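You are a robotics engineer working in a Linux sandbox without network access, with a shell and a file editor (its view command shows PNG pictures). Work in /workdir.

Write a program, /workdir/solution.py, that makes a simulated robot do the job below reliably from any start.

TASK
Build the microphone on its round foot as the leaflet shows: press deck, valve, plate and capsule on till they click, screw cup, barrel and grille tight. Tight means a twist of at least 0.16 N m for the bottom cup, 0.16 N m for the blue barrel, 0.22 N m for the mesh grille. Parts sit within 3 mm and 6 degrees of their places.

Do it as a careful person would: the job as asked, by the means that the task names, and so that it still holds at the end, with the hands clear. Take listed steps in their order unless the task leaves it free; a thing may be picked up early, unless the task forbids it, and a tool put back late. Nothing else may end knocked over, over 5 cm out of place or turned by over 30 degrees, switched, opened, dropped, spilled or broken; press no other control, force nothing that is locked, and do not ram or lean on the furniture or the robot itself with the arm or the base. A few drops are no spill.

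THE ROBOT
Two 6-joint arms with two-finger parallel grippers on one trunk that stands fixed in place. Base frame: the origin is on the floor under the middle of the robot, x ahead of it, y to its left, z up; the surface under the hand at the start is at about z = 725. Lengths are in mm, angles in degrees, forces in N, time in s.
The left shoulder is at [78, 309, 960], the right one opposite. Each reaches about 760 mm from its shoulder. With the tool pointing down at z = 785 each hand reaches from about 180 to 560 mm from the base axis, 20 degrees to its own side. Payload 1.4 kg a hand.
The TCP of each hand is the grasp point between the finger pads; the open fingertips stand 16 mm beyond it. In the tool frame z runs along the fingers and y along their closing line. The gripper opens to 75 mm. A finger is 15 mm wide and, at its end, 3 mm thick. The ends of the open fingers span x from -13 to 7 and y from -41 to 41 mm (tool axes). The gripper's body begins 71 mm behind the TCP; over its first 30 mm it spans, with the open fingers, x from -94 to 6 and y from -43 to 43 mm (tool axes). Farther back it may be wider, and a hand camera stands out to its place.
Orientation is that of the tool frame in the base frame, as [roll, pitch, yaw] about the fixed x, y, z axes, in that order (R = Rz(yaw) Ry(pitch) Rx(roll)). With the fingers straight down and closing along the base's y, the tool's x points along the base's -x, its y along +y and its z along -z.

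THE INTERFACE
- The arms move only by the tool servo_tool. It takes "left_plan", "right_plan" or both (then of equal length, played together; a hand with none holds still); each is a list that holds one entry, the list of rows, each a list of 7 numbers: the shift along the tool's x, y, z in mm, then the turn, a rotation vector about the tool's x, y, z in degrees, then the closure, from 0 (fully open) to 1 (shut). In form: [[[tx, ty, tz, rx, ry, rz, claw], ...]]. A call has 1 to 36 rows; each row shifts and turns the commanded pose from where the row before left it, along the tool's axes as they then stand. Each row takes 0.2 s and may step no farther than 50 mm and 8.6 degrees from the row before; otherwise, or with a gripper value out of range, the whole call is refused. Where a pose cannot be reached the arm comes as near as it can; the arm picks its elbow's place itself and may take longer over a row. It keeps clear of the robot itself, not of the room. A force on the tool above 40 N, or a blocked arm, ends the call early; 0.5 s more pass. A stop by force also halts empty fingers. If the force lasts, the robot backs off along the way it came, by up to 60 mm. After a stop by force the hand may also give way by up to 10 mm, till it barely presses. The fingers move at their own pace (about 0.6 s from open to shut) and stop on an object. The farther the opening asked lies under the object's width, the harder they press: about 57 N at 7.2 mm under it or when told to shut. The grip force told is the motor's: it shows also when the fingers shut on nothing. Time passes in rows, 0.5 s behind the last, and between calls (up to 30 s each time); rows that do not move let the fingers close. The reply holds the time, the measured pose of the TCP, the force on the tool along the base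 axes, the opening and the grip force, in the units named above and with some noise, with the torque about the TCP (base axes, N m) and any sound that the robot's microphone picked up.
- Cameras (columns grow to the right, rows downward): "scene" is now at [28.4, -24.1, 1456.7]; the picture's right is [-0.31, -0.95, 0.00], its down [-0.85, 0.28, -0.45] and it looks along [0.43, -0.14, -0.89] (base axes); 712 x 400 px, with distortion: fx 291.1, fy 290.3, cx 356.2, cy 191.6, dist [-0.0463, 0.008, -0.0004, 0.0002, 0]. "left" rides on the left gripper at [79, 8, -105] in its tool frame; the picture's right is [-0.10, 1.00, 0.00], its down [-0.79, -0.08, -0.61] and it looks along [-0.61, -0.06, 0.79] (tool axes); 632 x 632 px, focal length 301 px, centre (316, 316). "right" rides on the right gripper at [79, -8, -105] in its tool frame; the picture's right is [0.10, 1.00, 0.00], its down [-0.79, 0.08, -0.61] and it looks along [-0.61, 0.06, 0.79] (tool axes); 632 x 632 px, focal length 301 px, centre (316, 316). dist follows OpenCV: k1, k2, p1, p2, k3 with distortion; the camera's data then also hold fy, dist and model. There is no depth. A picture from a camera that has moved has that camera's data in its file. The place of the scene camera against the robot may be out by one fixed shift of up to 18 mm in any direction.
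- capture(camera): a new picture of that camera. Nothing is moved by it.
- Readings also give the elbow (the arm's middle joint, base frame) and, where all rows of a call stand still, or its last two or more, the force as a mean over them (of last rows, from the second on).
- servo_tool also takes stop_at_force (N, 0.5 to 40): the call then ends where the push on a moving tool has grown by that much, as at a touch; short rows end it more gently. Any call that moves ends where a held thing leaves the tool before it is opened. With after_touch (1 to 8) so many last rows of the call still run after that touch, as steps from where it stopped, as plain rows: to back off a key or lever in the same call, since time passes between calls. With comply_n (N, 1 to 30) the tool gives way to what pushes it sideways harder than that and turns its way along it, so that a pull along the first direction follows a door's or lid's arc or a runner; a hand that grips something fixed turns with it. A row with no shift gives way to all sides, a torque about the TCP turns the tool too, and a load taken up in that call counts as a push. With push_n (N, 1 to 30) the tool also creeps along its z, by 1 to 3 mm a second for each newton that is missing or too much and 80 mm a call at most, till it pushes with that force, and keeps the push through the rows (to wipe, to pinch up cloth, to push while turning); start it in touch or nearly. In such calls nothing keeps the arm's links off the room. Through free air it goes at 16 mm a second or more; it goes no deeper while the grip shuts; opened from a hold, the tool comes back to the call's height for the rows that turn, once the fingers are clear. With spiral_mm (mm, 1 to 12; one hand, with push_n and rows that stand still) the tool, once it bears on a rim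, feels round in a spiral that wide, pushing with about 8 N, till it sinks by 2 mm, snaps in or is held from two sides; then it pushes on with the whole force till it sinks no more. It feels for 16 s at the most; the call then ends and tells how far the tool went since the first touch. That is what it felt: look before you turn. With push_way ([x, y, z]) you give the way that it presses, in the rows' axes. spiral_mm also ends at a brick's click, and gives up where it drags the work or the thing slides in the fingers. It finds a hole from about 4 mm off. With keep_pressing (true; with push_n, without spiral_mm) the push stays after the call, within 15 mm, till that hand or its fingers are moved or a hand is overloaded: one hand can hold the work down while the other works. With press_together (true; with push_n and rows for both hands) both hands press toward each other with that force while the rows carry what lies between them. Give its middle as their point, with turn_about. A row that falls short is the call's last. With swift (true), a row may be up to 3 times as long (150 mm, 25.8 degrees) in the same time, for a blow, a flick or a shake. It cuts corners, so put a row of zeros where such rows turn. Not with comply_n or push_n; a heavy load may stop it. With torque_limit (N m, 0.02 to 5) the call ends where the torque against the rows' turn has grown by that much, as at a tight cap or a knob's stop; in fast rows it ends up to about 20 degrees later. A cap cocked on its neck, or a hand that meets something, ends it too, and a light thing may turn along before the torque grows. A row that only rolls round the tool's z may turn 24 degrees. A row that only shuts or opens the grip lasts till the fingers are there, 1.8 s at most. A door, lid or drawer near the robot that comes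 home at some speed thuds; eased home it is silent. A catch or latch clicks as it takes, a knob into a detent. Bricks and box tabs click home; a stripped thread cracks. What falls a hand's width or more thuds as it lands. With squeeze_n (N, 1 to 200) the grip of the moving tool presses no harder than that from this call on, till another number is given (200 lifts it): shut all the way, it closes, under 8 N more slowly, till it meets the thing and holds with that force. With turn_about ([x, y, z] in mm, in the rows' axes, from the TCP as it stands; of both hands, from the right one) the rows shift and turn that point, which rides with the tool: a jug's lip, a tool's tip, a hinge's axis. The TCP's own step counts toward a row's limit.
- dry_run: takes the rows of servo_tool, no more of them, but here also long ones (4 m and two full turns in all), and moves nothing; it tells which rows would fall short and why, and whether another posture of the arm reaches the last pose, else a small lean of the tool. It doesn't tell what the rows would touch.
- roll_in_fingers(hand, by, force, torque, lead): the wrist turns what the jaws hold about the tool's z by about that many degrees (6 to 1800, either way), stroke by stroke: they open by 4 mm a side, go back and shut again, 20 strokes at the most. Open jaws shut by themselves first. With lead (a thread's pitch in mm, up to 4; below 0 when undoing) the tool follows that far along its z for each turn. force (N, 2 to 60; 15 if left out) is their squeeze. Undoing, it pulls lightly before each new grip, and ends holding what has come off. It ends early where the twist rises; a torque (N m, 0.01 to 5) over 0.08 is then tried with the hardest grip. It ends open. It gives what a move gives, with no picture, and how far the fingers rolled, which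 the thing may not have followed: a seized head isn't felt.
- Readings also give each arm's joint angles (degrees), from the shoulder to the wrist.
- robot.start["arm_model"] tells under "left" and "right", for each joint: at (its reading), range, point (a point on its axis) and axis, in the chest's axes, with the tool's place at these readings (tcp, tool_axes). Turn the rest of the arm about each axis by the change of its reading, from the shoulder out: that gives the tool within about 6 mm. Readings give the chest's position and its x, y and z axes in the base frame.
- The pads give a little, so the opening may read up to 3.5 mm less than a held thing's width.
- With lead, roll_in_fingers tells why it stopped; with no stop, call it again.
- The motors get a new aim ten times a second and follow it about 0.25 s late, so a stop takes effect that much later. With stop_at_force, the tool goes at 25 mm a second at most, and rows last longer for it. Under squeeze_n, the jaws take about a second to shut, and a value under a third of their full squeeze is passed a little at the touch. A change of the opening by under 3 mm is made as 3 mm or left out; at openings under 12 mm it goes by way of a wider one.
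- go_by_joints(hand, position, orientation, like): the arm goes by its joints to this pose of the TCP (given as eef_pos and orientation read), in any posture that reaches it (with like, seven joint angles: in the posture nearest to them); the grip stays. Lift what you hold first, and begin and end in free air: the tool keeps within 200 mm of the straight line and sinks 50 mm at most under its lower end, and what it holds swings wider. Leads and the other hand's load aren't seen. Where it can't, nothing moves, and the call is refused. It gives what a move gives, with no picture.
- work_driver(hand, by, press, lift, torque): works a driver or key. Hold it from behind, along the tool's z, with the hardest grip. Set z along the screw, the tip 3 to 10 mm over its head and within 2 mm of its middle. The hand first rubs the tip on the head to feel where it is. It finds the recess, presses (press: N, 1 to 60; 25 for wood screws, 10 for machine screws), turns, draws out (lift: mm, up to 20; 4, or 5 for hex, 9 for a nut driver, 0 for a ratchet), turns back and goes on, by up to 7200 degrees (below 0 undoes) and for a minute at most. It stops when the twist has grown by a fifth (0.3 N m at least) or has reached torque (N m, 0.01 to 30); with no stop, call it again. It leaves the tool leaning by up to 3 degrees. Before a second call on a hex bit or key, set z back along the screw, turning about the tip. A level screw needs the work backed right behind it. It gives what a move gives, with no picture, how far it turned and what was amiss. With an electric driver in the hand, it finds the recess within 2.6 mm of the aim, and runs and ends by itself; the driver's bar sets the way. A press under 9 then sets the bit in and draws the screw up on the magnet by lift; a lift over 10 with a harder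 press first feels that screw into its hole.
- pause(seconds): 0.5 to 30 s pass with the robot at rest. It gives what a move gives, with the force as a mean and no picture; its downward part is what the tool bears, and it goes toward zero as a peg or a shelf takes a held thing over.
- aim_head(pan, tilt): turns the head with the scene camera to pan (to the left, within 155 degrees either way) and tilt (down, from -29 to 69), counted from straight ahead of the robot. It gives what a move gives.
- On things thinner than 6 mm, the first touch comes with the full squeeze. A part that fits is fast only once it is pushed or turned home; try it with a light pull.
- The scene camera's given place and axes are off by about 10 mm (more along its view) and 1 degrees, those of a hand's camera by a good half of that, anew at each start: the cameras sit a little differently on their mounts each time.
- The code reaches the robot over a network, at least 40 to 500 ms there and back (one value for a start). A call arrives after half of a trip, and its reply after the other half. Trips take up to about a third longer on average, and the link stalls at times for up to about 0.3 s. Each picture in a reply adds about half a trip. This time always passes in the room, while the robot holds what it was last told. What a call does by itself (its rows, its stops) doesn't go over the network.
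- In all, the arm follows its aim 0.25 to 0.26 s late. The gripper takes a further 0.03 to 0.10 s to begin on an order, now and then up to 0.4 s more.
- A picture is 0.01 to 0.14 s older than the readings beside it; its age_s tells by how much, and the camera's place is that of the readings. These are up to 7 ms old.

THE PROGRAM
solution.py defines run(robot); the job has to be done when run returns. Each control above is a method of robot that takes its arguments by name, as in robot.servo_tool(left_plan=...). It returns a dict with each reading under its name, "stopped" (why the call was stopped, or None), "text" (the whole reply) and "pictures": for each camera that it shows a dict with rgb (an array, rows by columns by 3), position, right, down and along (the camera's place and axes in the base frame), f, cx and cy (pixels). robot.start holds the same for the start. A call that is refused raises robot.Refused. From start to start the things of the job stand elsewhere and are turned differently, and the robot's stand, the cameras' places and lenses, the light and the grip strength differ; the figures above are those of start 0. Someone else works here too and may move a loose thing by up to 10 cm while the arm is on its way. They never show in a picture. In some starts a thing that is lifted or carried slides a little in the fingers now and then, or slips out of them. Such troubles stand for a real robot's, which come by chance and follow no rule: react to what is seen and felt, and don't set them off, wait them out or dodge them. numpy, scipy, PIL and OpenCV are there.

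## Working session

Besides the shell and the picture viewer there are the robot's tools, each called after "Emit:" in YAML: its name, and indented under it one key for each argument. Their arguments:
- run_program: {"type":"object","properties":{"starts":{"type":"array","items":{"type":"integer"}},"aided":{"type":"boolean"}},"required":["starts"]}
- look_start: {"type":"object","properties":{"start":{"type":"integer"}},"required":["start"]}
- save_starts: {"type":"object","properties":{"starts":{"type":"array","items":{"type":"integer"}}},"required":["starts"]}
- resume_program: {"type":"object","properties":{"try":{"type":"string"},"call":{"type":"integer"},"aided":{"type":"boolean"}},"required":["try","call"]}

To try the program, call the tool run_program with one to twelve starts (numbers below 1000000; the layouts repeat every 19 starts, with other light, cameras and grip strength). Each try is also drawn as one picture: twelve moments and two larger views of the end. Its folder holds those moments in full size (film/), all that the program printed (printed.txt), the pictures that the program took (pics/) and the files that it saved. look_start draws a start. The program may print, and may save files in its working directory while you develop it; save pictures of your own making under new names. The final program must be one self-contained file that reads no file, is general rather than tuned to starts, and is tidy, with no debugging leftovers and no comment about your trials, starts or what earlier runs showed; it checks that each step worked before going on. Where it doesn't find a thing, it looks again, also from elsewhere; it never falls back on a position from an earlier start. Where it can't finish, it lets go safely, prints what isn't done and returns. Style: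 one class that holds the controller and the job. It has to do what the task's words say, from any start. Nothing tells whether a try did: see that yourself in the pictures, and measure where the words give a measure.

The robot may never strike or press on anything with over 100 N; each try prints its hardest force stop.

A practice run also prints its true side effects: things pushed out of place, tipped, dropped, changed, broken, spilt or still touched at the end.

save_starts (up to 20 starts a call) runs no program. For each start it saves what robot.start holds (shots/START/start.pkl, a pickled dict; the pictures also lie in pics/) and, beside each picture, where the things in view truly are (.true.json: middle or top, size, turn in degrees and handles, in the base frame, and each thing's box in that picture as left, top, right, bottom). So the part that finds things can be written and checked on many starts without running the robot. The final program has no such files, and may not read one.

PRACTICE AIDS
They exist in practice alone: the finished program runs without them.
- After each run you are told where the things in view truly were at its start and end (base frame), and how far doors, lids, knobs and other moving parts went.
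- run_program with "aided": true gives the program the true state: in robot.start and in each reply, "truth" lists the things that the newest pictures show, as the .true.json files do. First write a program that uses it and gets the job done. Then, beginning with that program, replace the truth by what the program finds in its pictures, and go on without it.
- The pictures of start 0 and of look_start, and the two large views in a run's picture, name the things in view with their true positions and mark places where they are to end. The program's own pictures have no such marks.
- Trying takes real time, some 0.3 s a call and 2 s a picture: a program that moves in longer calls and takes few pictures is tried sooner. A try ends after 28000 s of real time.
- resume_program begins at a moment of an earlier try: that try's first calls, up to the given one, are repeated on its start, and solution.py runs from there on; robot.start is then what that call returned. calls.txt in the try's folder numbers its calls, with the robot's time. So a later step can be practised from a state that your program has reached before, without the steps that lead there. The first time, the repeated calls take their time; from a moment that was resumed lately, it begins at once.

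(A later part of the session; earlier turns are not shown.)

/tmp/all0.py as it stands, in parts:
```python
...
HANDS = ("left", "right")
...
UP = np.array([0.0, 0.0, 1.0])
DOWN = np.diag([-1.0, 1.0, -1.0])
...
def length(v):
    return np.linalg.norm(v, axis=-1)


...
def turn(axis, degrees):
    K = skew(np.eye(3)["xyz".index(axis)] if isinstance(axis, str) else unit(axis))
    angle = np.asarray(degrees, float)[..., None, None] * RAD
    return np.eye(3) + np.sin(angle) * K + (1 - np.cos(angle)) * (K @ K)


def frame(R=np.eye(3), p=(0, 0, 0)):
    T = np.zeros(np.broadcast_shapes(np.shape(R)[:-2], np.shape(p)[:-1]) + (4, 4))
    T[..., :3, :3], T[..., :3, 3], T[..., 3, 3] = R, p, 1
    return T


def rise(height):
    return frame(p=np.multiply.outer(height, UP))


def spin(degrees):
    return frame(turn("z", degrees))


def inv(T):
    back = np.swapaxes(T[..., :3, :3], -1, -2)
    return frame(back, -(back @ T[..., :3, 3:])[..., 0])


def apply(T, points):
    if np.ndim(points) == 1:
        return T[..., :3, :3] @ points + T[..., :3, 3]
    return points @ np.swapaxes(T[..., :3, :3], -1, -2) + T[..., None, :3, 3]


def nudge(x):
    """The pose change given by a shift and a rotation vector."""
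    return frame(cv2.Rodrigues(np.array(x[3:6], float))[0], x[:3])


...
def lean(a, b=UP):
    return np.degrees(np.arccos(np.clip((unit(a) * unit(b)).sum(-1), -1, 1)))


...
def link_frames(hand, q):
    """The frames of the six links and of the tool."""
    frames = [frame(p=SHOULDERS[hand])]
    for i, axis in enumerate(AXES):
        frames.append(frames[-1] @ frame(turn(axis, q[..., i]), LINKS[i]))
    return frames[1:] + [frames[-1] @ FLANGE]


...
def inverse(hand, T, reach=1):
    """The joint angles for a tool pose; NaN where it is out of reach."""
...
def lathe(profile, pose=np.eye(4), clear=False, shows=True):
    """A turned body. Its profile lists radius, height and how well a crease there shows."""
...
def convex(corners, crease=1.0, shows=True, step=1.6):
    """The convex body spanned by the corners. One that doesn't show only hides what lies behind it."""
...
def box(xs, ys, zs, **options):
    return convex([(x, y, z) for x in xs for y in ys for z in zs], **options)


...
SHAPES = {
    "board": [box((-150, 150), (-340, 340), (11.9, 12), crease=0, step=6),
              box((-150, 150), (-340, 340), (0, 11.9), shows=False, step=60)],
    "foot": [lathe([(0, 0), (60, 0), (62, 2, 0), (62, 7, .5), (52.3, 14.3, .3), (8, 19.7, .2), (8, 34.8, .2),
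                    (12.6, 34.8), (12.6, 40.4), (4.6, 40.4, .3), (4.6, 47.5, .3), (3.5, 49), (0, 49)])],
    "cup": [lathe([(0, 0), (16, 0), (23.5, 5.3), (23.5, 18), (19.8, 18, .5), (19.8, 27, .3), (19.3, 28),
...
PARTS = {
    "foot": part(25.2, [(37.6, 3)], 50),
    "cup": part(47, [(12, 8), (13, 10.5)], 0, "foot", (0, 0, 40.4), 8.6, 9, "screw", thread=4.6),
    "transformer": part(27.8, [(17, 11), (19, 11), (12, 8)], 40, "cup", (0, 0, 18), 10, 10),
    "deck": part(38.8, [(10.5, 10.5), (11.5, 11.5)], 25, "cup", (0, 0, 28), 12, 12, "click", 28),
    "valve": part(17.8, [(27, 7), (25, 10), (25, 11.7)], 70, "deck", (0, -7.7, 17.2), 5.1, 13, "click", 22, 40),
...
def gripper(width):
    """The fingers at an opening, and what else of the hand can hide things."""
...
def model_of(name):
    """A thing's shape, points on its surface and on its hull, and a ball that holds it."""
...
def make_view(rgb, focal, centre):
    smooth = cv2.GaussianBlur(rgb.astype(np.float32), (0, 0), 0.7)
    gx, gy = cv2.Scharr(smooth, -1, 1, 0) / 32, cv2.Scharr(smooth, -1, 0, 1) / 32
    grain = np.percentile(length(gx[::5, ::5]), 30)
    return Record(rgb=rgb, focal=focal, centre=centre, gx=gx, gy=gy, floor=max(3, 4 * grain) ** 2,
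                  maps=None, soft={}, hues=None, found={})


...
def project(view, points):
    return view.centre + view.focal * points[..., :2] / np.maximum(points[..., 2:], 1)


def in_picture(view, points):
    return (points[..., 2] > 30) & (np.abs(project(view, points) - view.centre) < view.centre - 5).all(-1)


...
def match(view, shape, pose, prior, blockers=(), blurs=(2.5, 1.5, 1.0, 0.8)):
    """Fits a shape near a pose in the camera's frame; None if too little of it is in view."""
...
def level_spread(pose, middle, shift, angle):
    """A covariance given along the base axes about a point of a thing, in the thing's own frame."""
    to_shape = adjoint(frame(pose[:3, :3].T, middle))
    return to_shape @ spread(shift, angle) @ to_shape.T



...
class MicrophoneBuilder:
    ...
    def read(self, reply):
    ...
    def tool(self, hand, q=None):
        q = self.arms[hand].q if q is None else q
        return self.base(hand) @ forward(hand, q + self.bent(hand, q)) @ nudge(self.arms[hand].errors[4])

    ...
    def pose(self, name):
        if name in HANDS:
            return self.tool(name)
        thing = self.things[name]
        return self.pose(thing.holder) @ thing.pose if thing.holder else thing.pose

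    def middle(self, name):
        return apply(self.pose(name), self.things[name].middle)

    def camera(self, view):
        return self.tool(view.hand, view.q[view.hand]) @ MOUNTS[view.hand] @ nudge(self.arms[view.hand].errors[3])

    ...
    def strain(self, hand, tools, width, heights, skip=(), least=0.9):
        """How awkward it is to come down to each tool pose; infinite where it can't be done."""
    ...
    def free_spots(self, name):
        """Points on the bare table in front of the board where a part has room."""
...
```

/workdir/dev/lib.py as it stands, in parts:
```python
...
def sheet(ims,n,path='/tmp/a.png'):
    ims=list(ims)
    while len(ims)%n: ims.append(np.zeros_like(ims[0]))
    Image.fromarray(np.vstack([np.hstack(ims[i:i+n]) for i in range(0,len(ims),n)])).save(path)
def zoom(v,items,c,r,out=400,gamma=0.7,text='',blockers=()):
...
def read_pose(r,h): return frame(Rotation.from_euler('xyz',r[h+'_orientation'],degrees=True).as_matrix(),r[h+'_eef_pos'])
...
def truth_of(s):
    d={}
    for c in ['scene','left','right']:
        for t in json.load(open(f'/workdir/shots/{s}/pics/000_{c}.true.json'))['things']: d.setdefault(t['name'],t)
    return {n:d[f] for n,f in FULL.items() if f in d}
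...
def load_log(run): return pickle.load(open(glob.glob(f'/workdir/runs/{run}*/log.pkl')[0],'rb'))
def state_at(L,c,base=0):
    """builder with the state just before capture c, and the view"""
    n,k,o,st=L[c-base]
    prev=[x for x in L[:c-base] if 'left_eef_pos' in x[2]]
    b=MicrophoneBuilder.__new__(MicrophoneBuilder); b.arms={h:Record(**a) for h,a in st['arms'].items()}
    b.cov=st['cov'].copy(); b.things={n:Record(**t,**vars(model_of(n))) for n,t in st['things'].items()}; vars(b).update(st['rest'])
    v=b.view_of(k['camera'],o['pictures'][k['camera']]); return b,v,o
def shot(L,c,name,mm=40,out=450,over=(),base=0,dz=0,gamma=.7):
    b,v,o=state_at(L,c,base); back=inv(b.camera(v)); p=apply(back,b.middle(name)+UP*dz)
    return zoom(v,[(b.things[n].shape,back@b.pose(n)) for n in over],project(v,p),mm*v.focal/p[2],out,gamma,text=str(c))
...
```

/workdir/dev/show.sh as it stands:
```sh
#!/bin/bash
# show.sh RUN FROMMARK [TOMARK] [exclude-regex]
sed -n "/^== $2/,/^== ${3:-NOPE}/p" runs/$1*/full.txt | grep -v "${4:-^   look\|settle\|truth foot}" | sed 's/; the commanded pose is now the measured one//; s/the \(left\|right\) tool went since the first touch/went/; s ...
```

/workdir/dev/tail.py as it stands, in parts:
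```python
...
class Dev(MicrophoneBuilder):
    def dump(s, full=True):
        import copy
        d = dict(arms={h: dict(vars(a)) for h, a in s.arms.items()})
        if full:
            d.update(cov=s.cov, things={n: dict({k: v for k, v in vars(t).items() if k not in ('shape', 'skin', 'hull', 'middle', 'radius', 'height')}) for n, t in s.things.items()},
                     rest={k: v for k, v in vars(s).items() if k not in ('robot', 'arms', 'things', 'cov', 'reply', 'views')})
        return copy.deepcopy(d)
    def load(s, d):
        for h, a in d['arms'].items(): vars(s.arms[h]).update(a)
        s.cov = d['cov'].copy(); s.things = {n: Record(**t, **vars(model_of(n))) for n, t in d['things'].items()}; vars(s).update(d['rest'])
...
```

```bash
cd /workdir; cat > /tmp/q3.py <<'E'
exec(open('/workdir/dev/lib.py').read())
L=load_log('019_start24')
print(L[346][2]['text'][:700])
# all calls in all recent runs where free-air aim-motor mismatch is large
import os
for r in sorted(glob.glob('/workdir/runs/01[5-9]*')):
    L=pickle.load(open(r+'/log.pkl','rb'))
    for c,(n,k,o,st) in enumerate(L):
        if n!='servo_tool' or st is None or o['stopped']: continue
        for h in HANDS:
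            if h+'_plan' in k and len(k[h+'_plan'][0])>8 and 'torque_limit' not in k and st['arms'][h]['load']==0 and st['arms'][h]['in_step']:
                m=inverse(h,read_pose(o,h),np.inf); d=st['arms'][h]['aim']-m
                if np.abs(d[:3]).max()>2.6 : 
                    F=link_frames(h,m)
                    print(r[-11:],c,h[0],'aim',st['arms'][h]['aim'].round(0),'d',d.round(1),'wrist',F[3][:3,3].round(0), st['arms'][h]['held'])
                    break
        else: continue
        break
E
OMP_NUM_THREADS=1 python /tmp/q3.py | sed 's/  */ /g'
```

```text
time: 619.7
left_eef_pos: [277.3, 13.9, 855.6]
left_orientation: [177.4, 64.6, 109.6]
left_force: [1.5, -1.3, -1.0]
left_mean force: [2.64, -1.38, -2.09]
left_torque: [0.08, 0.06, 0.07]
left_gripper_width: 16.3
left_gripper_force: 38.5
left_joint angles: [44.7, 6.2, 0.0, 159.2, -48.3, 69.5, -11.4]
left_elbow: [95.0, 266.0, 1221.9]
right_eef_pos: [360.4, -165.2, 828.2]
right_orientation: [133.1, 24.4, -160.3]
right_force: [1.5, 0.5, 0.4]
right_mean force: [0.54, 0.18, -0.19]
right_torque: [-0.05, -0.07, 0.01]
right_gripper_width: 74.9
right_gripper_force: 0.1
right_joint angles: [3.1, 27.6, 0.0, 118.7, 28.1, 38.7, -24.6]
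right_elbow: [202.2, -292.1, 1194.0]
left joints allow a turn about the 
015_start11 146 l aim [-16. 80. -76. 71. 2. 1.] d [-0. 3.6 -5.6 2.6 0.3 0.4] wrist [ 565. 153. 1058.] None
/015_start6 35 l aim [-20. 70. -55. 73. 1. 25.] d [ 0.3 2. -2.7 1.8 0.5 0.2] wrist [ 545. 120. 1049.] None
/016_start3 190 r aim [ 60. 67. -61. 55. -56. 66.] d [ 0.2 -2.6 1.6 -2.2 -1.1 0.5] wrist [ 324. 146. 1081.] None
019_start19 167 r aim [ -6. 10. 50. 52. 66. -20.] d [-0.7 2.6 0.9 1.5 3.1 0.5] wrist [ 298. -323. 1052.] None
019_start24 47 r aim [ 12. -25. 54. 46. 3. -11.] d [ -1.3 -5.9 5. 1.5 3.5 -11.1] wrist [ 230. -259. 1139.] None
019_start27 47 r aim [ 12. -25. 54. 46. 3. -11.] d [ -1.6 -6.1 4.9 1.8 3.4 -11.6] wrist [ 231. -258. 1139.] None
019_start31 93 l aim [-51. 42. 0. 44. -0. -41.] d [-0.8 -3.3 3.9 -2.1 0.5 -1.5] wrist [ 333. -33. 1030.] cup
```

View /tmp/a.png

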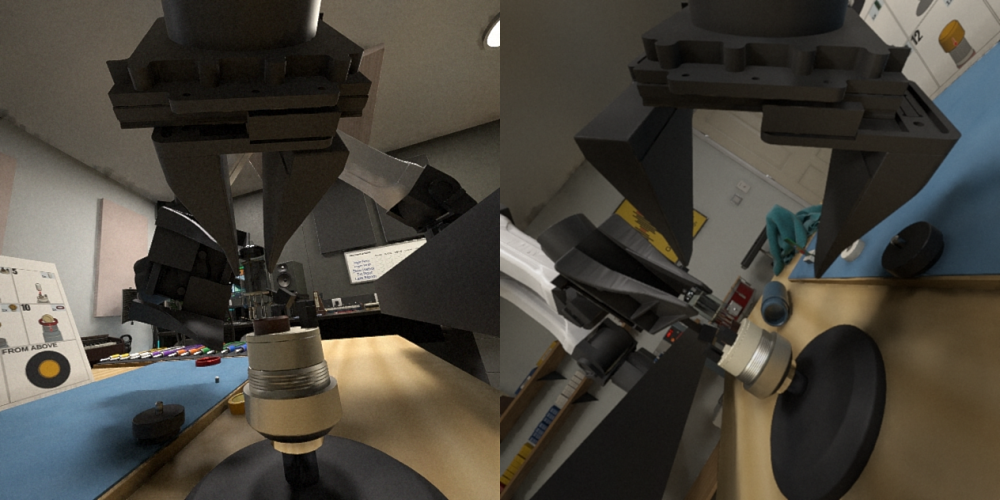

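```bash
cd /workdir; for r in 017_start31 017_start19 017_start27; do echo "#### $r"; W=140 dev/show.sh $r valve_held card_held "truth foot\|look\|grip" | head -34; done; cat runs/018*/full.txt | grep -v look | cut -c1-200 | tail -12
```

```text
#### 017_start31
#### 017_start19
#### 017_start27
left joints allow a turn about the tool's z of: [170.0, -70.0]
the left tool went since the first touch: [-0.2, 0.2, -5.5]
chest position: [-0.1, 0.1, 959.8]
chest axes: [[1.0, 0.0, 0.0], [0.0, 1.0, 0.0], [0.0, 0.0, 1.0]]
head pan, tilt: [-5.8, 59.8]
heard: snap
stopped in row 2 (left hand): it sank and bears again, or is held from two sides; the commanded pose is now the measured one
   rel spiral valve [-0.52 -0.49  3.85] tilt [ 0.89 -1.  ] t 616.1 F [ 0.  -0.7  3.1] [0.05, 0.04, 0.0] w 16.3
   rel seen valve [-0.75 -0.79  4.15] tilt [ 1.19 -1.15] t 616.1 F [ 0.  -0.7  3.1] [0.05, 0.04, 0.0] w 16.3
   truth valve [283.0, -17.0, 831.0] yaw -69.0 tilt 0 [810.0, 852.0] {} | est [281.97 -22.17 834.  ] tilt 1.2
   truth deck [286.0, -23.0, 808.0] yaw -159.0 tilt 0 [793.0, 823.0] {} | est [284.49 -28.67 808.6 ] tilt 0.5
   truth foot [286.0, -23.0, 749.0] yaw 100.0 tilt 0 [725.0, 774.0] {} | est [284.91 -28.67 749.39] tilt 0.3sed: can't read runs/017_start31*/full.txt: No such file or directory
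sed: can't read runs/017_start19*/full.txt: No such file or directory
sed: can't read runs/017_start27*/full.txt: No such file or directory
```

```bash
cd /workdir; for r in 017_start31 017_start19 017_start27; do echo "#### $r"; sed -n '/^== valve_held/,$p' runs/$r/printed.txt | grep -v "truth foot\|look\|grip" | sed 's/  */ /g' | cut -c1-150 | head -30; done
```

```text
#### 017_start31
== valve_held call 256 t 581.6
 watch right True 0.2s dist 315 slope 3 bearing 99 q [ 1.2 36.33 16.38 68.89 51.89 -91.84]
 settle l 5 calls miss 1.49 -> 0.73 [ 0.02 0.97 -2.83] t 602.0
 rel dipped valve [-0.24 -0.88 9.19] tilt [ 0.56 -1.09] t 604.0 F [-1.5 0.9 2.8] [0.02, 0.07, 0.0] w 16.3
 rel pre-wiggle valve [ 0.11 -0.84 8.71] tilt [-0.07 0.17] t 606.7 F [ 1.4 -4.8 4.5] [0.07, 0.02, 0.0] w 16.3
 rel wiggled valve [-0.52 -0.52 8.51] tilt [0.19 0.65] t 611.4 F [ 1.3 -3.1 4. ] [0.04, 0.02, 0.02] w 16.3
 settle l 8 calls miss 2.65 -> 1.31 [-0.23 0.9 -5.82] t 633.4
 rel dipped valve [-0.26 -0.18 9.08] tilt [ 0.11 -0.87] t 635.4 F [-4.3 3.8 5.8] [0.02, 0.01, 0.05] w 16.3
 rel pre-wiggle valve [-1.02 -0.53 6.89] tilt [ 0.81 -0.39] t 638.0 F [ 1.7 -2.3 10.2] [0.11, 0.07, -0.01] w 16.3
 rel wiggled valve [-1.37 0.14 6.05] tilt [ 1.02 -0.17] t 642.6 F [ 0.3 -0.7 9.2] [0.05, 0.07, -0.01] w 16.3
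 settle l 3 calls miss 3.03 -> 0.48 [-1.52 2.32 -6.42] t 656.5
 rel dipped valve [ 1.23 -1.92 10.25] tilt [-0.11 0.22] t 658.7 F [-1.3 1.2 5.8] [0.0, -0.06, 0.01] w 16.3
 rel pre-wiggle valve [ 1.23 -2.46 9.67] tilt [0.05 0.38] t 661.6 F [ 0.3 -0.7 8.8] [0.12, 0.03, 0.03] w 16.3
 rel wiggled valve [ 0.61 -2.24 9.34] tilt [0.26 0.42] t 666.2 F [ 1.1 -1.4 10.1] [0.04, 0.05, -0.02] w 16.3
 settle l 2 calls miss 2.08 -> 0.29 [-1.51 1.76 -6.26] t 678.2
 rel dipped valve [-1.05 0. 9.2 ] tilt [ 0.49 -0.14] t 680.4 F [-1.9 1.8 4.6] [0.07, -0.02, 0.07] w 16.3
 rel pre-wiggle valve [-0.76 -0.05 8.07] tilt [ 0.38 -0.08] t 683.0 F [ 0.4 -0.8 8.3] [0.11, 0.06, 0.01] w 16.3
 rel wiggled valve [-0.82 0.11 7.26] tilt [0.57 0.02] t 687.8 F [-0.1 -0.3 7.7] [0.11, 0.04, 0.01] w 16.3
 settle l 3 calls miss 1.18 -> 0.39 [-1.65 1.61 -5.38] t 701.4
 rel dipped valve [1.69 0.55 9.92] tilt [-0.31 -0.15] t 703.4 F [-0.4 1.5 4.8] [0.02, -0.02, 0.01] w 16.3
 rel pre-wiggle valve [0.73 0.08 8.99] tilt [0. 0.01] t 706.2 F [ 1.9 -1.6 10.2] [0.15, 0.03, -0.01] w 16.3
 rel wiggled valve [0.52 0.32 9. ] tilt [0.28 0.08] t 710.9 F [-0.1 0.3 8. ] [0.04, 0.0, -0.01] w 16.3
 settle l 8 calls miss 3.95 -> 2.53 [ 0.16 -1.44 -3.17] t 733.5
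 rel dipped valve [-0.3 -0.33 9.96] tilt [0.51 0.07] t 735.5 F [-2.3 1.9 6.1] [0.12, 0.03, 0.0] w 16.3
 rel pre-wiggle valve [-0.91 -0.01 8.8 ] tilt [ 0.39 -0.07] t 738.2 F [ 2. -1.1 9. ] [0.08, 0.1, -0.04] w 16.3
 rel wiggled valve [-1.65 0.11 8.33] tilt [ 0.14 -0.22] t 742.9 F [1.7 2. 6.8] [0.09, 0.1, -0.04] w 16.3
Traceback (most recent call last):
 File "solution.py", line 1812, in run
 job(b)
 ~~~^^^
#### 017_start19
#### 017_start27
```

```bash
cd /workdir; cat > /tmp/w1.py <<'E'
exec(open('/workdir/dev/lib.py').read())
L=load_log('019_start19')
b,v,o=state_at(L,219)
for name,grips in (('valve',[(27,7),(25,10),(25,11.7),(30,10),(30,11.7)]),('capsule',[(25,7),(25,11.5),(25,13.5)])):
    thing=b.things[name]; spots,cr=b.free_spots(name); print(name,len(spots))
    up=(frame(p=spots)[:,None]@spin(np.arange(0,360,20))).reshape(-1,4,4)
    ly=frame(turn('x',98 if name=='capsule' else 90))@frame(p=-thing.middle); ly=rise(-apply(ly,thing.skin)[:,2].min())@ly
    lys=(frame(p=spots)[:,None]@spin(np.arange(0,360,20))@ly).reshape(-1,4,4)
    for hgt,dep in grips:
        out=[]
        for sl in (-60,-56,-52,-48,-45,-41,-37,-33,33,37,41,45,48,52,56,60):
            g=[spin(a)@rise(hgt)@frame(turn('y',-sl)@DOWN)@rise(-dep) for a in (90,270)]
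            cu=min(b.strain(h,up@g[0],PARTS[name].width+14,(0,25,55),(name,)).min() for h in HANDS)
            cl=min(b.strain(h,lys@gg,PARTS[name].width+14,(0,25,55),(name,)).min() for h in HANDS for gg in g)
            out.append(f'{sl}:{cl:.0f}/{cu:.0f}'.replace('inf','-'))
        print((hgt,dep),' '.join(out))
E
time OMP_NUM_THREADS=1 python /tmp/w1.py
```

```text
valve 47
(27, 7) -60:-/- -56:-/- -52:-/- -48:-/- -45:-/7 -41:-/7 -37:-/7 -33:-/7 33:-/12 37:-/12 41:-/13 45:-/13 48:-/13 52:-/15 56:-/18 60:-/-
(25, 10) -60:16/- -56:-/- -52:-/- -48:-/- -45:-/8 -41:-/8 -37:-/8 -33:-/7 33:-/12 37:-/12 41:-/13 45:-/13 48:-/13 52:13/16 56:12/19 60:12/-
(25, 11.7) -60:13/- -56:14/- -52:15/- -48:16/14 -45:16/8 -41:18/8 -37:-/8 -33:-/7 33:-/12 37:-/12 41:-/13 45:-/13 48:-/13 52:10/13 56:9/17 60:9/-
(30, 10) -60:17/- -56:-/- -52:-/- -48:-/8 -45:-/8 -41:-/8 -37:-/8 -33:-/7 33:-/12 37:-/12 41:-/13 45:-/13 48:-/13 52:13/13 56:12/17 60:12/-
(30, 11.7) -60:14/- -56:14/- -52:15/- -48:15/8 -45:16/8 -41:19/8 -37:-/8 -33:-/7 33:-/12 37:-/12 41:-/13 45:-/13 48:-/13 52:10/13 56:10/17 60:9/-
capsule 60
(25, 7) -60:-/- -56:-/- -52:-/- -48:-/- -45:-/9 -41:-/7 -37:-/7 -33:-/7 33:-/12 37:-/13 41:-/14 45:-/14 48:-/15 52:-/15 56:-/- 60:-/-
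(25, 11.5) -60:-/- -56:-/- -52:-/- -48:-/- -45:-/8 -41:-/8 -37:-/8 -33:-/7 33:-/13 37:-/13 41:-/13 45:-/14 48:-/15 52:-/16 56:-/17 60:-/-
(25, 13.5) -60:16/- -56:17/- -52:19/- -48:21/11 -45:-/8 -41:-/8 -37:-/8 -33:-/7 33:-/13 37:-/13 41:-/13 45:-/14 48:-/15 52:-/16 56:-/17 60:11/-
real	1m37.333s
user	1m35.484s
sys	0m1.739s
```

```bash
cd /workdir; grep -n "look\|==" runs/018*/full.txt | cut -c1-170; cat > /tmp/q2.py <<'E'
exec(open('/workdir/dev/lib.py').read())
L=load_log('018_start31'); base=256
cs=[c+base for c,x in enumerate(L) if x[0]=='capture']
ims=[]
for c in (cs[-4],cs[-3]):
    ims+= [shot(L,c,'valve',36,480,(),base,-6), shot(L,c,'valve',36,480,('valve','deck'),base,-6)]
sheet(ims,2)
E
OMP_NUM_THREADS=1 python /tmp/q2.py
```

```text
2:== brought call 257 t 585.8
3:   look 258 l left 0.70/11/0.0 capsu 0.58/5/1.0 grill 0.61/51/0.0! stand 0.81/2/0.4 foot 0.90/3/0.4 cup 0.69/3/0.2 deck 0.42/12/0.5 valve 0.40/3/0.8
4:   look 259 r right 0.72/1/0.0 grill 0.31/8/0.0! foot 0.72/0/0.1 cup 0.48/4/0.3 deck 0.52/14/0.4 valve 0.32/6/1.0
5:   look 261 l left 0.71/11/0.0 capsu 0.62/3/0.2 grill 0.60/51/0.0! stand 0.77/2/0.3 foot 0.90/4/0.4 cup 0.69/2/0.1 deck 0.44/61/0.0! valve 0.43/12/0.3
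6:   look 262 r right 0.72/1/0.0 grill 0.32/15/0.0! foot 0.72/2/0.1 cup 0.49/3/0.1 deck 0.53/9/0.1 valve 0.34/8/0.3
11:   look 272 l left 0.71/12/0.0 capsu 0.62/14/0.8 grill 0.60/56/0.0! stand 0.79/8/0.5 foot 0.89/28/0.0! cup 0.67/14/0.5 deck 0.44/65/0.0! valve 0.41/4/0.1
12:   look 273 r right 0.72/1/0.0 grill 0.32/19/0.0! foot 0.72/1/0.1 cup 0.50/4/0.0 deck 0.53/5/0.1 valve 0.36/7/0.4
15:== dipped call 273 t 608.7
26:   look 275 l left 0.72/11/0.0 capsu 0.62/2/0.2 grill 0.62/55/0.0! stand 0.81/1/0.2 foot 0.90/12/0.7 cup 0.70/1/0.0 deck 0.42/26/0.0! valve 0.42/9/0.1
27:   look 276 r right 0.73/1/0.0 grill 0.31/13/0.0! foot 0.72/1/0.1 cup 0.50/2/0.0 deck 0.49/8/0.1 valve 0.31/7/0.1
```

View /tmp/a.png

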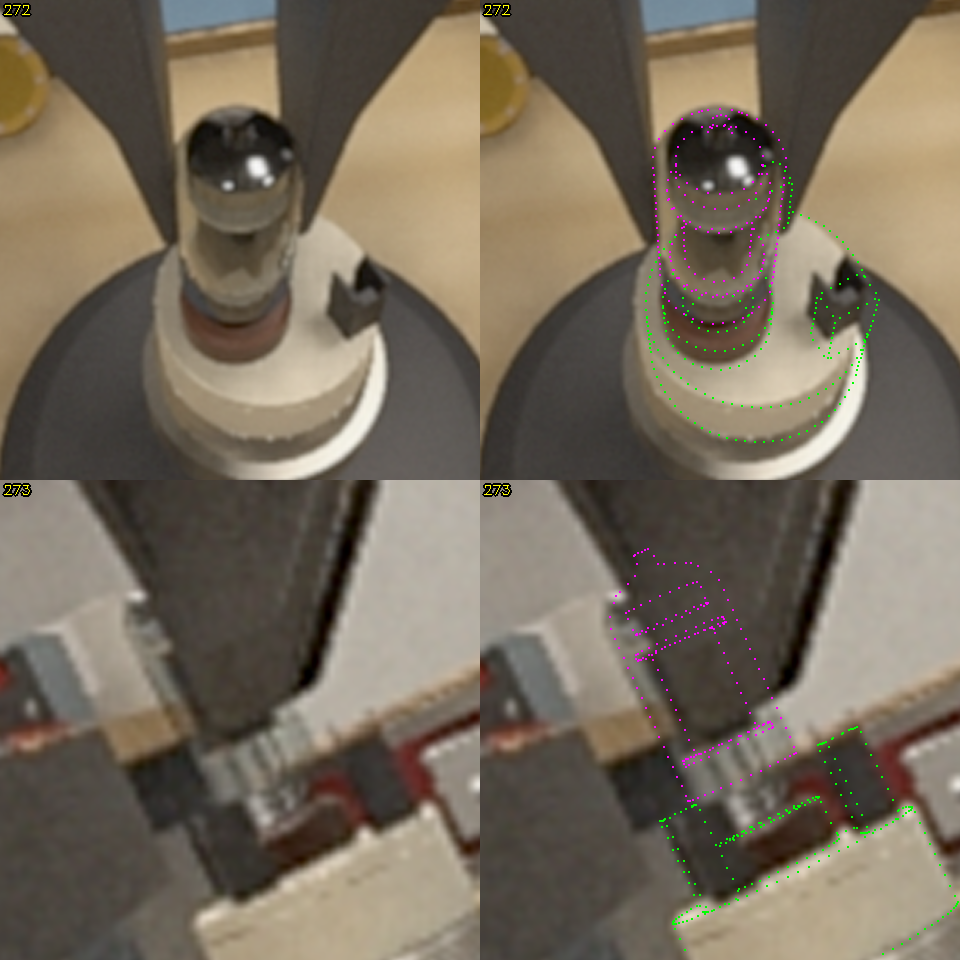

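```bash
cd /workdir; cat > /tmp/col.py <<'E'
exec(open('/workdir/dev/lib.py').read())
# collect close views of parts: (rgb crop view, pose in camera, blockers)
out={n:[] for n in ('deck','valve','card','grille','capsule','plate','barrel','rack','ring','windscreen')}
for run in ('019_start19','019_start24','019_start27','019_start31','017_start31','017_start19','017_start24','017_start27','016_start3','016_start8'):
    L=load_log(run)
    for c,(n,k,o,st) in enumerate(L):
        if n!='capture' or not st or 'things' not in st or 'deck' not in st['things']: continue
        for t in st['things'].values(): t.setdefault('lost',False)
        b,v,o=state_at(L,c)
        back=inv(b.camera(v))
        for name in out:
            if name not in b.things or b.things[name].lost: continue
            p=apply(back,b.middle(name))
            if length(p)<(260 if name in('deck','valve') else 330) and in_picture(v,p) and np.abs(project(v,p)-v.centre).max()<270:
                bl=[(h,b.arms[h].width,back@b.tool(h,v.q[h])) for h in HANDS]+[(m,0,back@b.pose(m)) for m,t in b.things.items() if m not in(name,'board') and not t.lost and length(b.middle(m)-b.middle(name))<110]
                out[name].append(dict(run=run,c=c,f=v.focal,centre=v.centre,pose=back@b.pose(name),bl=bl,holder=b.things[name].holder,d=length(p),hand=v.hand,path=f"/workdir/runs/{run}",slope=lean(inv(back@b.pose(name))[:3,3]-b.things[name].middle)))
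    pickle.dump({c:o['pictures'][k['camera']]['rgb'] for c,(n,k,o,st) in enumerate(L) if n=='capture'},open(f'/tmp/rgb_{run}.pkl','wb'))
pickle.dump(out,open('/tmp/close.pkl','wb'))
print({n:len(v) for n,v in out.items()})
E
time OMP_NUM_THREADS=1 python /tmp/col.py; df -h /tmp | tail -1
```

```text
{'deck': 206, 'valve': 206, 'card': 166, 'grille': 134, 'capsule': 131, 'plate': 98, 'barrel': 70, 'rack': 73, 'ring': 17, 'windscreen': 2}
/dev/vda        252G  5.6G   76G   7% /
real	0m21.114s
user	0m17.395s
sys	0m3.354s
```

```bash
cd /workdir; cat > /tmp/cl.py <<'E'
exec(open('/workdir/dev/lib.py').read())
CL=pickle.load(open('/tmp/close.pkl','rb'))
@lru_cache(maxsize=2)
def rgbs(run): return pickle.load(open(f'/tmp/rgb_{run}.pkl','rb'))
def cv_(e):
    v=make_view(rgbs(e['run'])[e['c']],e['f'],e['centre']); v.pose=e['pose']; v.bl=[(gripper(w) if m in HANDS else SHAPES[m],T) for m,w,T in e['bl']]; v.e=e; return v
def fitv(v,shape,name,s=1.5,a=2.5):
    f=match(v,shape,v.pose,level_spread(np.eye(4),model_of(name).middle,s,a),v.bl); return f
def show(v,name,shape=None,mm=32,out=330,over=True,pose=None):
    pose=v.pose if pose is None else pose
    p=apply(pose,model_of(name).middle); up=project(v,apply(pose,model_of(name).middle+UP))-project(v,p)
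    return zoom(v,[(shape or SHAPES[name],pose)] if over else [],project(v,p),mm*v.focal/p[2],out,.7,f"{v.e['run'][1:3]}{v.e['run'][-2:]} {v.e['c']} d{v.e['d']:.0f} s{v.e['slope']:.0f}",v.bl)
E
cat > /tmp/q2.py <<'E'
exec(open('/tmp/cl.py').read())
es=[e for e in CL['deck'] if e['d']<150 and e['run'][:3]!='016']
side=sorted([e for e in CL['deck'] if e['slope']>65 and e['run'][:3]!='016'],key=lambda e:e['d'])
sel=es[::len(es)//8][:8]+side[:16:4]
sel.sort(key=lambda e:e['run'])
sheet([show(cv_(e),'deck',mm=27,out=300,over=False) for e in sel],4)
E
OMP_NUM_THREADS=1 python /tmp/q2.py
```

```text
(no output)
```

View /tmp/a.png

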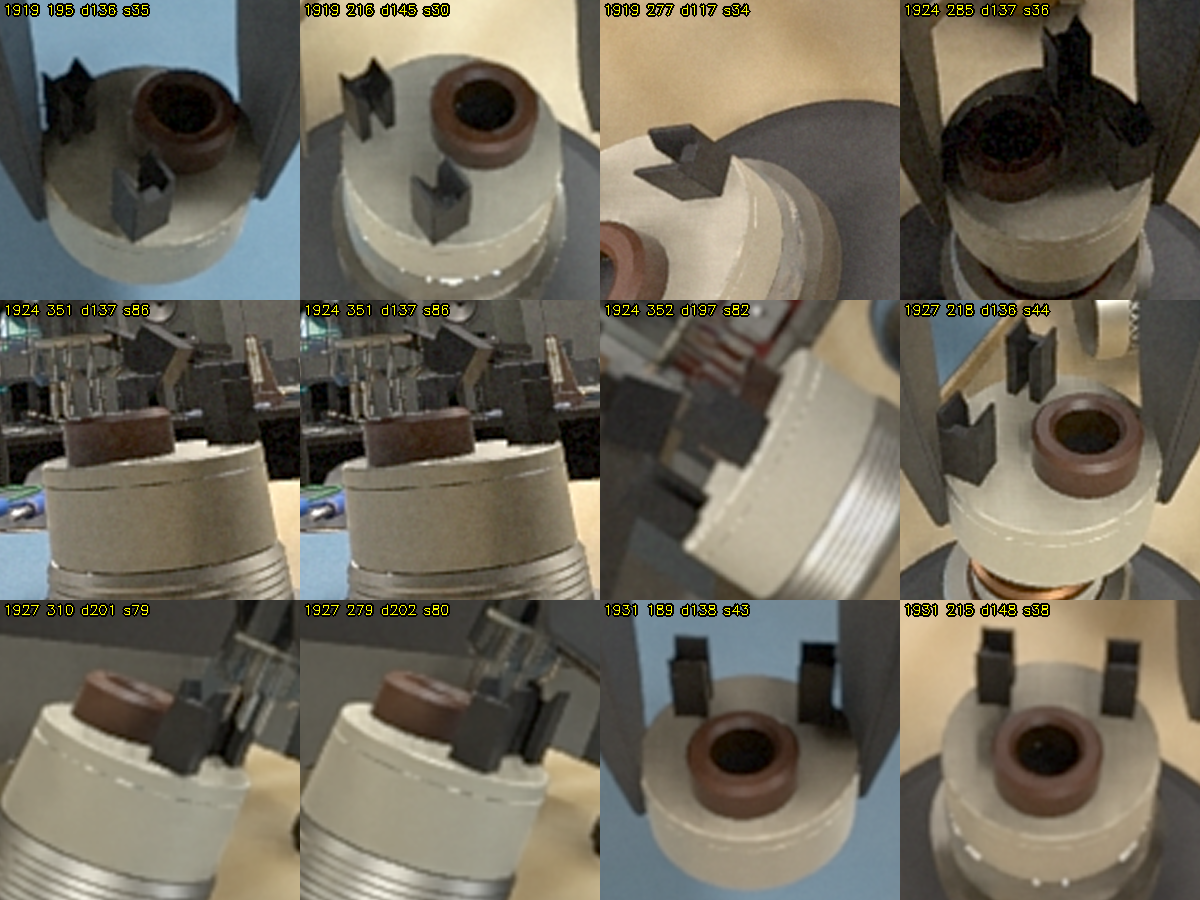

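```bash
cd /workdir; cat >> /tmp/cl.py <<'E'
def tune(name,make,p,steps,vs,passes=3):
    def ev(p,refit=False):
        sh=make(**p); tot=[]
        for v in vs:
            f=match(v,sh,v.pose,level_spread(np.eye(4),model_of(name).middle,.8,1.5),v.bl,blurs=(1.2,.9,.7))
            if f is None: tot.append(0); continue
            tot.append(f.score)
            if refit: v.pose=v.pose@nudge(f.x)
        return np.mean(tot)
    ev(p,True); best=ev(p)
    for it in range(passes):
        for k,s in steps.items():
            s=s/1.5**it; a,b_=ev({**p,k:p[k]-s}),ev({**p,k:p[k]+s}); cur=a+b_-2*best
            d=np.clip((a-b_)/(2*cur),-1.5,1.5)*s if cur<0 else np.sign(b_-a)*s*1.5
            n=ev({**p,k:p[k]+d})
            if n>best: p={**p,k:round(p[k]+d,2)}; best=n
        ev(p,True); best=ev(p); print(it,round(best,3),{k:float(x) for k,x in p.items()},flush=True)
    return p
E
cat > /tmp/q4.py <<'E'
exec(open('/tmp/cl.py').read())
def deck(R=19.4,H=15.3,seam=12.3,sy=-8,so=9,si=6.3,sh=22.3,x0=10.2,x1=15.2,gy=8.3,gw=4.1,gh=29.5,vd=4):
    g=[convex([(s*x,gy+t*y,z) for x in (x0,x1) for y,z in ((1.1,H),(gw,H),(gw,gh),(gw-.5,gh),(1.1,gh-vd))],crease=.3) for s in(-1,1) for t in(-1,1)]
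    g+=[box((s*(x1-1.5),s*x1),(gy-gw,gy+gw),(H,gh-vd),shows=False) for s in(-1,1)]
    return [lathe([(0,0),(R,0),(R,seam,.5),(R,H),(0,H)]),lathe([(si-1,H),(so,H),(so,sh,.6),(si,sh)],frame(p=(0,sy,0)))]+g
if __name__=='__main__':
    es=[e for e in CL['deck'] if e['d']<210 and e['run'][:3]!='016']
    vs=[]
    for e in es[::2]:
        v=cv_(e); f=fitv(v,deck(),'deck',2,4)
        if f and f.score>.42 and f.size>150: v.pose=v.pose@nudge(f.x); vs.append(v)
    vs=vs[::len(vs)//28+1]; print(len(es),len(vs))
    p=dict(R=19.4,H=15.3,seam=12.3,sy=-8,so=9,si=6.3,sh=22.3,x0=10.2,x1=15.2,gy=8.3,gw=4.1,gh=29.5,vd=4)
    p=tune('deck',deck,p,{k:.5 for k in p if k!='R'},vs)
    sheet([show(v,'deck',deck(**p),27,300) for v in vs[::2][:12]],4)
E
time OMP_NUM_THREADS=1 python /tmp/q4.py
```

```text
98 20
0 0.487 {'R': 19.4, 'H': 14.81, 'seam': 11.55, 'sy': -7.25, 'so': 9.01, 'si': 6.3, 'sh': 22.03, 'x0': 9.45, 'x1': 14.45, 'gy': 8.74, 'gw': 3.63, 'gh': 28.75, 'vd': 3.93}
1 0.529 {'R': 19.4, 'H': 14.58, 'seam': 12.05, 'sy': -6.75, 'so': 9.07, 'si': 6.05, 'sh': 21.53, 'x0': 8.95, 'x1': 14.45, 'gy': 9.24, 'gw': 3.55, 'gh': 28.64, 'vd': 3.63}
2 0.565 {'R': 19.4, 'H': 14.58, 'seam': 12.38, 'sy': -6.59, 'so': 9.13, 'si': 5.72, 'sh': 21.2, 'x0': 8.62, 'x1': 14.12, 'gy': 9.57, 'gw': 3.55, 'gh': 28.64, 'vd': 3.48}
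real	1m40.428s
user	1m38.967s
sys	0m1.271s
```

```bash
cd /workdir; sed -i "s/    p=dict(R=19.4,.*/    p={'R': 19.4, 'H': 14.58, 'seam': 12.38, 'sy': -6.59, 'so': 9.13, 'si': 5.72, 'sh': 21.2, 'x0': 8.62, 'x1': 14.12, 'gy': 9.57, 'gw': 3.55, 'gh': 28.64, 'vd': 3.48}/; s/f=fitv(v,deck(),'deck',2,4)/f=fitv(v,deck(**{'R': 19.4, 'H': 14.58, 'seam': 12.38, 'sy': -6.59, 'so': 9.13, 'si': 5.72, 'sh': 21.2, 'x0': 8.62, 'x1': 14.12, 'gy': 9.57, 'gw': 3.55, 'gh': 28.64, 'vd': 3.48}),'deck',2,4)/; s/f.score>.42/f.score>.47/; s/len(vs)\/\/28+1/len(vs)\/\/40+1/" /tmp/q4.py; sed -i 's/if k!=.R.},vs)/if k!="R"},vs,4)/; s/{k:.5 for/{k:.4 for/' /tmp/q4.py; time OMP_NUM_THREADS=1 python /tmp/q4.py
```

```text
98 23
0 0.599 {'R': 19.4, 'H': 14.38, 'seam': 12.98, 'sy': -6.46, 'so': 9.16, 'si': 5.25, 'sh': 21.07, 'x0': 8.02, 'x1': 14.06, 'gy': 9.89, 'gw': 3.41, 'gh': 28.15, 'vd': 3.48}
1 0.614 {'R': 19.4, 'H': 14.3, 'seam': 13.38, 'sy': -6.41, 'so': 9.16, 'si': 5.51, 'sh': 20.89, 'x0': 8.16, 'x1': 14.17, 'gy': 9.93, 'gw': 3.41, 'gh': 27.96, 'vd': 3.16}
2 0.625 {'R': 19.4, 'H': 14.15, 'seam': 13.65, 'sy': -6.34, 'so': 9.19, 'si': 5.46, 'sh': 20.68, 'x0': 8.19, 'x1': 14.17, 'gy': 9.93, 'gw': 3.41, 'gh': 27.96, 'vd': 3.16}
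3 0.627 {'R': 19.4, 'H': 14.15, 'seam': 13.83, 'sy': -6.3, 'so': 9.23, 'si': 5.46, 'sh': 20.67, 'x0': 8.19, 'x1': 14.17, 'gy': 9.97, 'gw': 3.41, 'gh': 27.96, 'vd': 3.16}
real	1m42.714s
user	1m41.723s
sys	0m0.815s
```

View /tmp/a.png

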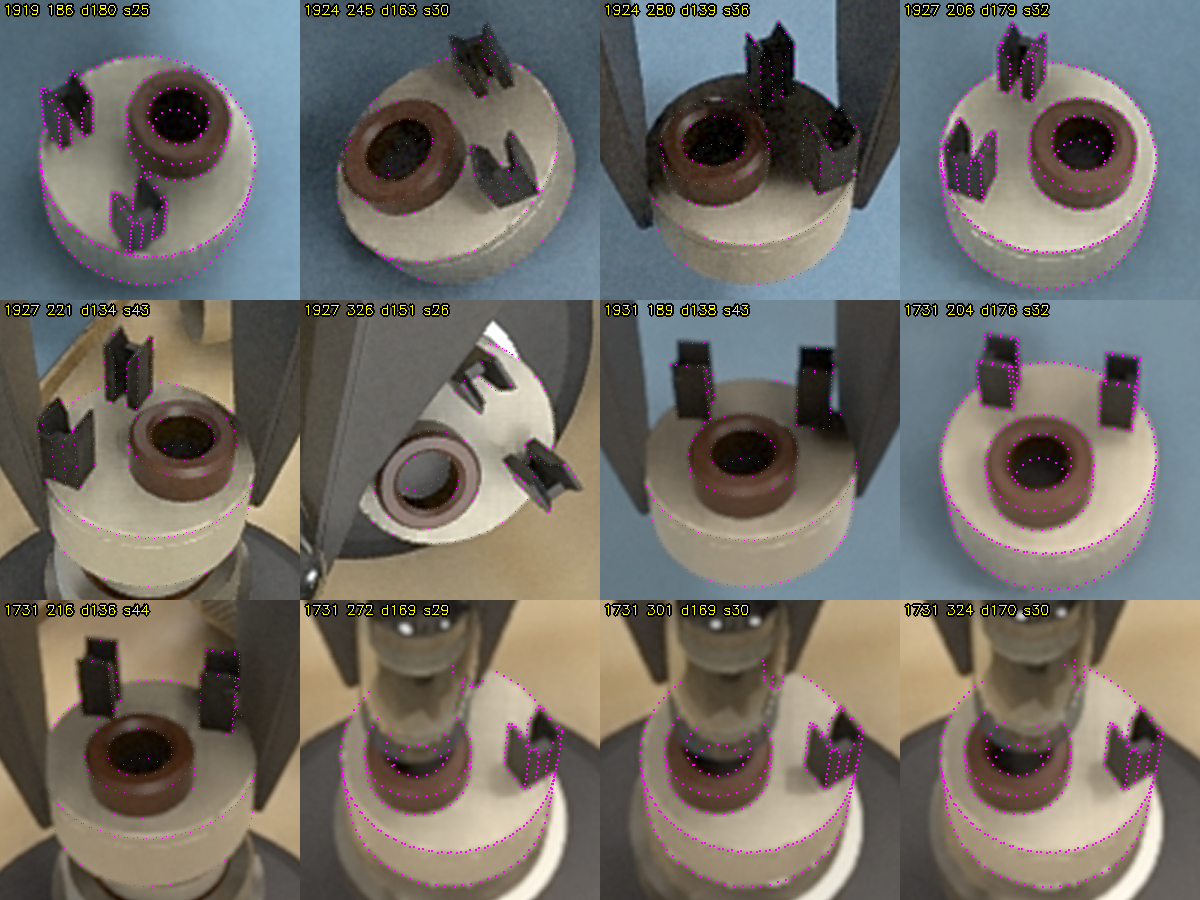

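```bash
cd /workdir; grep -h "grip . (0, [0-9]*)" runs/019_start{19,24,27,31}/full.txt | awk '{print $5}' | tr '\n' ' '; echo; cat > /tmp/q5.py <<'E'
exec(open('/tmp/cl.py').read())
import collections
S=collections.defaultdict(set)
for s in range(19):
    try: T=truth_of(s)
    except Exception as e: continue
    for n,t in T.items():
        if t['tilt']<1 or n in('valve','capsule'): S[n].add((tuple(t['size']),t['tilt']))
for n in S: print(n,list(S[n])[:4])
print(T['deck'])
def pick(name,k,**kw):
    es=[e for e in CL[name] if e['run'][:3]!='016']; es.sort(key=lambda e:e['d']); es=es[:kw.get('n',60)]; return sorted(es[::max(1,len(es)//k)][:k],key=lambda e:e['run'])
sheet([show(cv_(e),'valve',mm=27,out=300,over=False) for e in pick('valve',12,n=110)],4)
E
OMP_NUM_THREADS=1 python /tmp/q5.py
```

```text
28.4 25.6 45.7 26.6 38.2 16.6 0.0 25.5 46.0 46.0 26.6 37.6 16.7 16.7 0.0 37.4 25.3 46.2 26.4 38.1 16.5 0.0 25.2 46.2 26.5 26.5 37.1 16.7 
foot [((124.0, 124.0, 49.0), 0)]
cup [((47.0, 47.0, 28.0), 0)]
transformer [((28.0, 28.0, 22.0), 0)]
deck [((39.0, 39.0, 30.0), 0)]
valve [((18.0, 18.0, 42.0), 0), ((18.0, 18.0, 42.0), 90), ((18.0, 18.0, 42.0), 91)]
plate [((39.0, 39.0, 23.0), 0)]
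capsule [((30.0, 18.0, 40.0), 121), ((30.0, 18.0, 40.0), 98), ((30.0, 18.0, 40.0), 99)]
ring [((50.0, 50.0, 9.0), 0)]
windscreen [((60.0, 60.0, 54.0), 0)]
board [((680.0, 300.0, 24.0), 0)]
grille [((47.0, 47.0, 66.0), 0)]
{'name': 'valve deck', 'centre': [554.0, 69.0, 752.0], 'size': [39.0, 39.0, 30.0], 'yaw': 13.0, 'tilt': 0, 'foot_top_z': [737.0, 766.0], 'box': [362, 216, 367, 227]}
```

View /tmp/a.png

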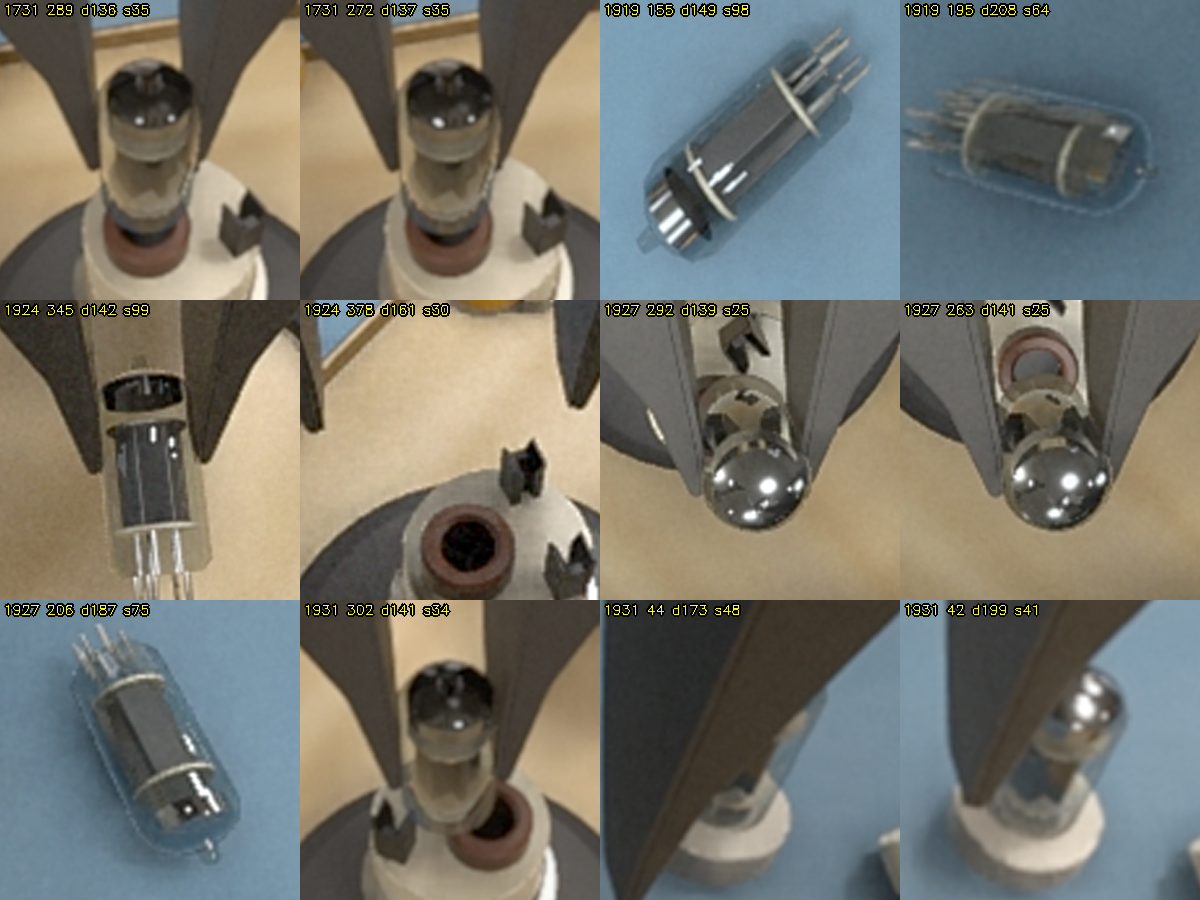

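```bash
cd /workdir; cat > /tmp/q6.py <<'E'
exec(open('/tmp/cl.py').read())
def valve(G=8.9,g0=5.1,g1=34.2,g2=39.4,m1=10.5,m2=27.8,mr=7.2,ar=5,d0=31.5,dr=7.2,d1=34.5,d2=38):
    return [lathe([(0,g0),(G,g0,.5),(G,g1,0),(G*.7,g1+(g2-g1)*.65,0),(1.4,g2,0),(1.1,42,0),(0,42)],clear=True),
      lathe([(0,m1-.45),(mr,m1-.45),(mr,m1+.45),(ar,m1+.45,.3),(ar,m2-.45,.3),(mr,m2-.45),(mr,m2+.45),(0,m2+.45)]),
      lathe([(0,d0),(dr,d0),(dr,d1,0),(dr*.7,d1+(d2-d1)*.7,0),(0,d2)]),
      lathe([(0,0),(5,0),(5,10),(0,10)],clear=True,shows=False)]
p=dict(G=8.9,g0=5.1,g1=34.2,g2=39.4,m1=10.5,m2=27.8,mr=7.2,ar=5,d0=31.5,dr=7.2,d1=34.5,d2=38)
es=[e for e in CL['valve'] if e['d']<215 and e['run'][:3]!='016']
vs=[]
for e in es:
    v=cv_(e); f=fitv(v,valve(**p),'valve',2,4)
    if f and f.score>.36 and f.size>120: v.pose=v.pose@nudge(f.x); vs.append(v)
print(len(es),len(vs),[int(v.e['slope']) for v in vs]); vs=vs[::len(vs)//30+1]
p=tune('valve',valve,p,{k:.6 for k in p if k not in('G','m1')},vs,4)
sheet([show(v,'valve',valve(**p),27,300) for v in vs[::len(vs)//12][:12]],4)
E
time OMP_NUM_THREADS=1 python /tmp/q6.py
```

```text
100 82 [98, 98, 97, 62, 57, 63, 35, 34, 22, 18, 19, 20, 20, 104, 104, 132, 135, 145, 145, 131, 96, 98, 99, 98, 94, 93, 75, 70, 74, 36, 41, 31, 25, 24, 23, 90, 24, 90, 24, 91, 25, 91, 25, 91, 25, 90, 25, 91, 25, 25, 41, 24, 31, 33, 34, 34, 34, 34, 34, 34, 34, 34, 34, 34, 34, 40, 40, 25, 30, 35, 33, 33, 34, 35, 35, 35, 35, 35, 35, 35, 35, 35]
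0 0.428 {'G': 8.9, 'g0': 4.65, 'g1': 34.2, 'g2': 39.81, 'm1': 10.5, 'm2': 27.9, 'mr': 7.25, 'ar': 5.9, 'd0': 32.4, 'dr': 7.2, 'd1': 34.98, 'd2': 37.1}
1 0.428 {'G': 8.9, 'g0': 5.07, 'g1': 34.2, 'g2': 39.21, 'm1': 10.5, 'm2': 27.9, 'mr': 7.25, 'ar': 5.88, 'd0': 32.47, 'dr': 7.2, 'd1': 34.98, 'd2': 37.17}
2 0.428 {'G': 8.9, 'g0': 4.76, 'g1': 34.2, 'g2': 39.21, 'm1': 10.5, 'm2': 27.98, 'mr': 7.25, 'ar': 5.88, 'd0': 32.47, 'dr': 7.2, 'd1': 34.98, 'd2': 37.12}
3 0.429 {'G': 8.9, 'g0': 4.76, 'g1': 34.0, 'g2': 39.28, 'm1': 10.5, 'm2': 27.98, 'mr': 7.25, 'ar': 5.88, 'd0': 32.47, 'dr': 7.2, 'd1': 34.98, 'd2': 37.26}
real	1m26.918s
user	1m23.831s
sys	0m2.970s
```

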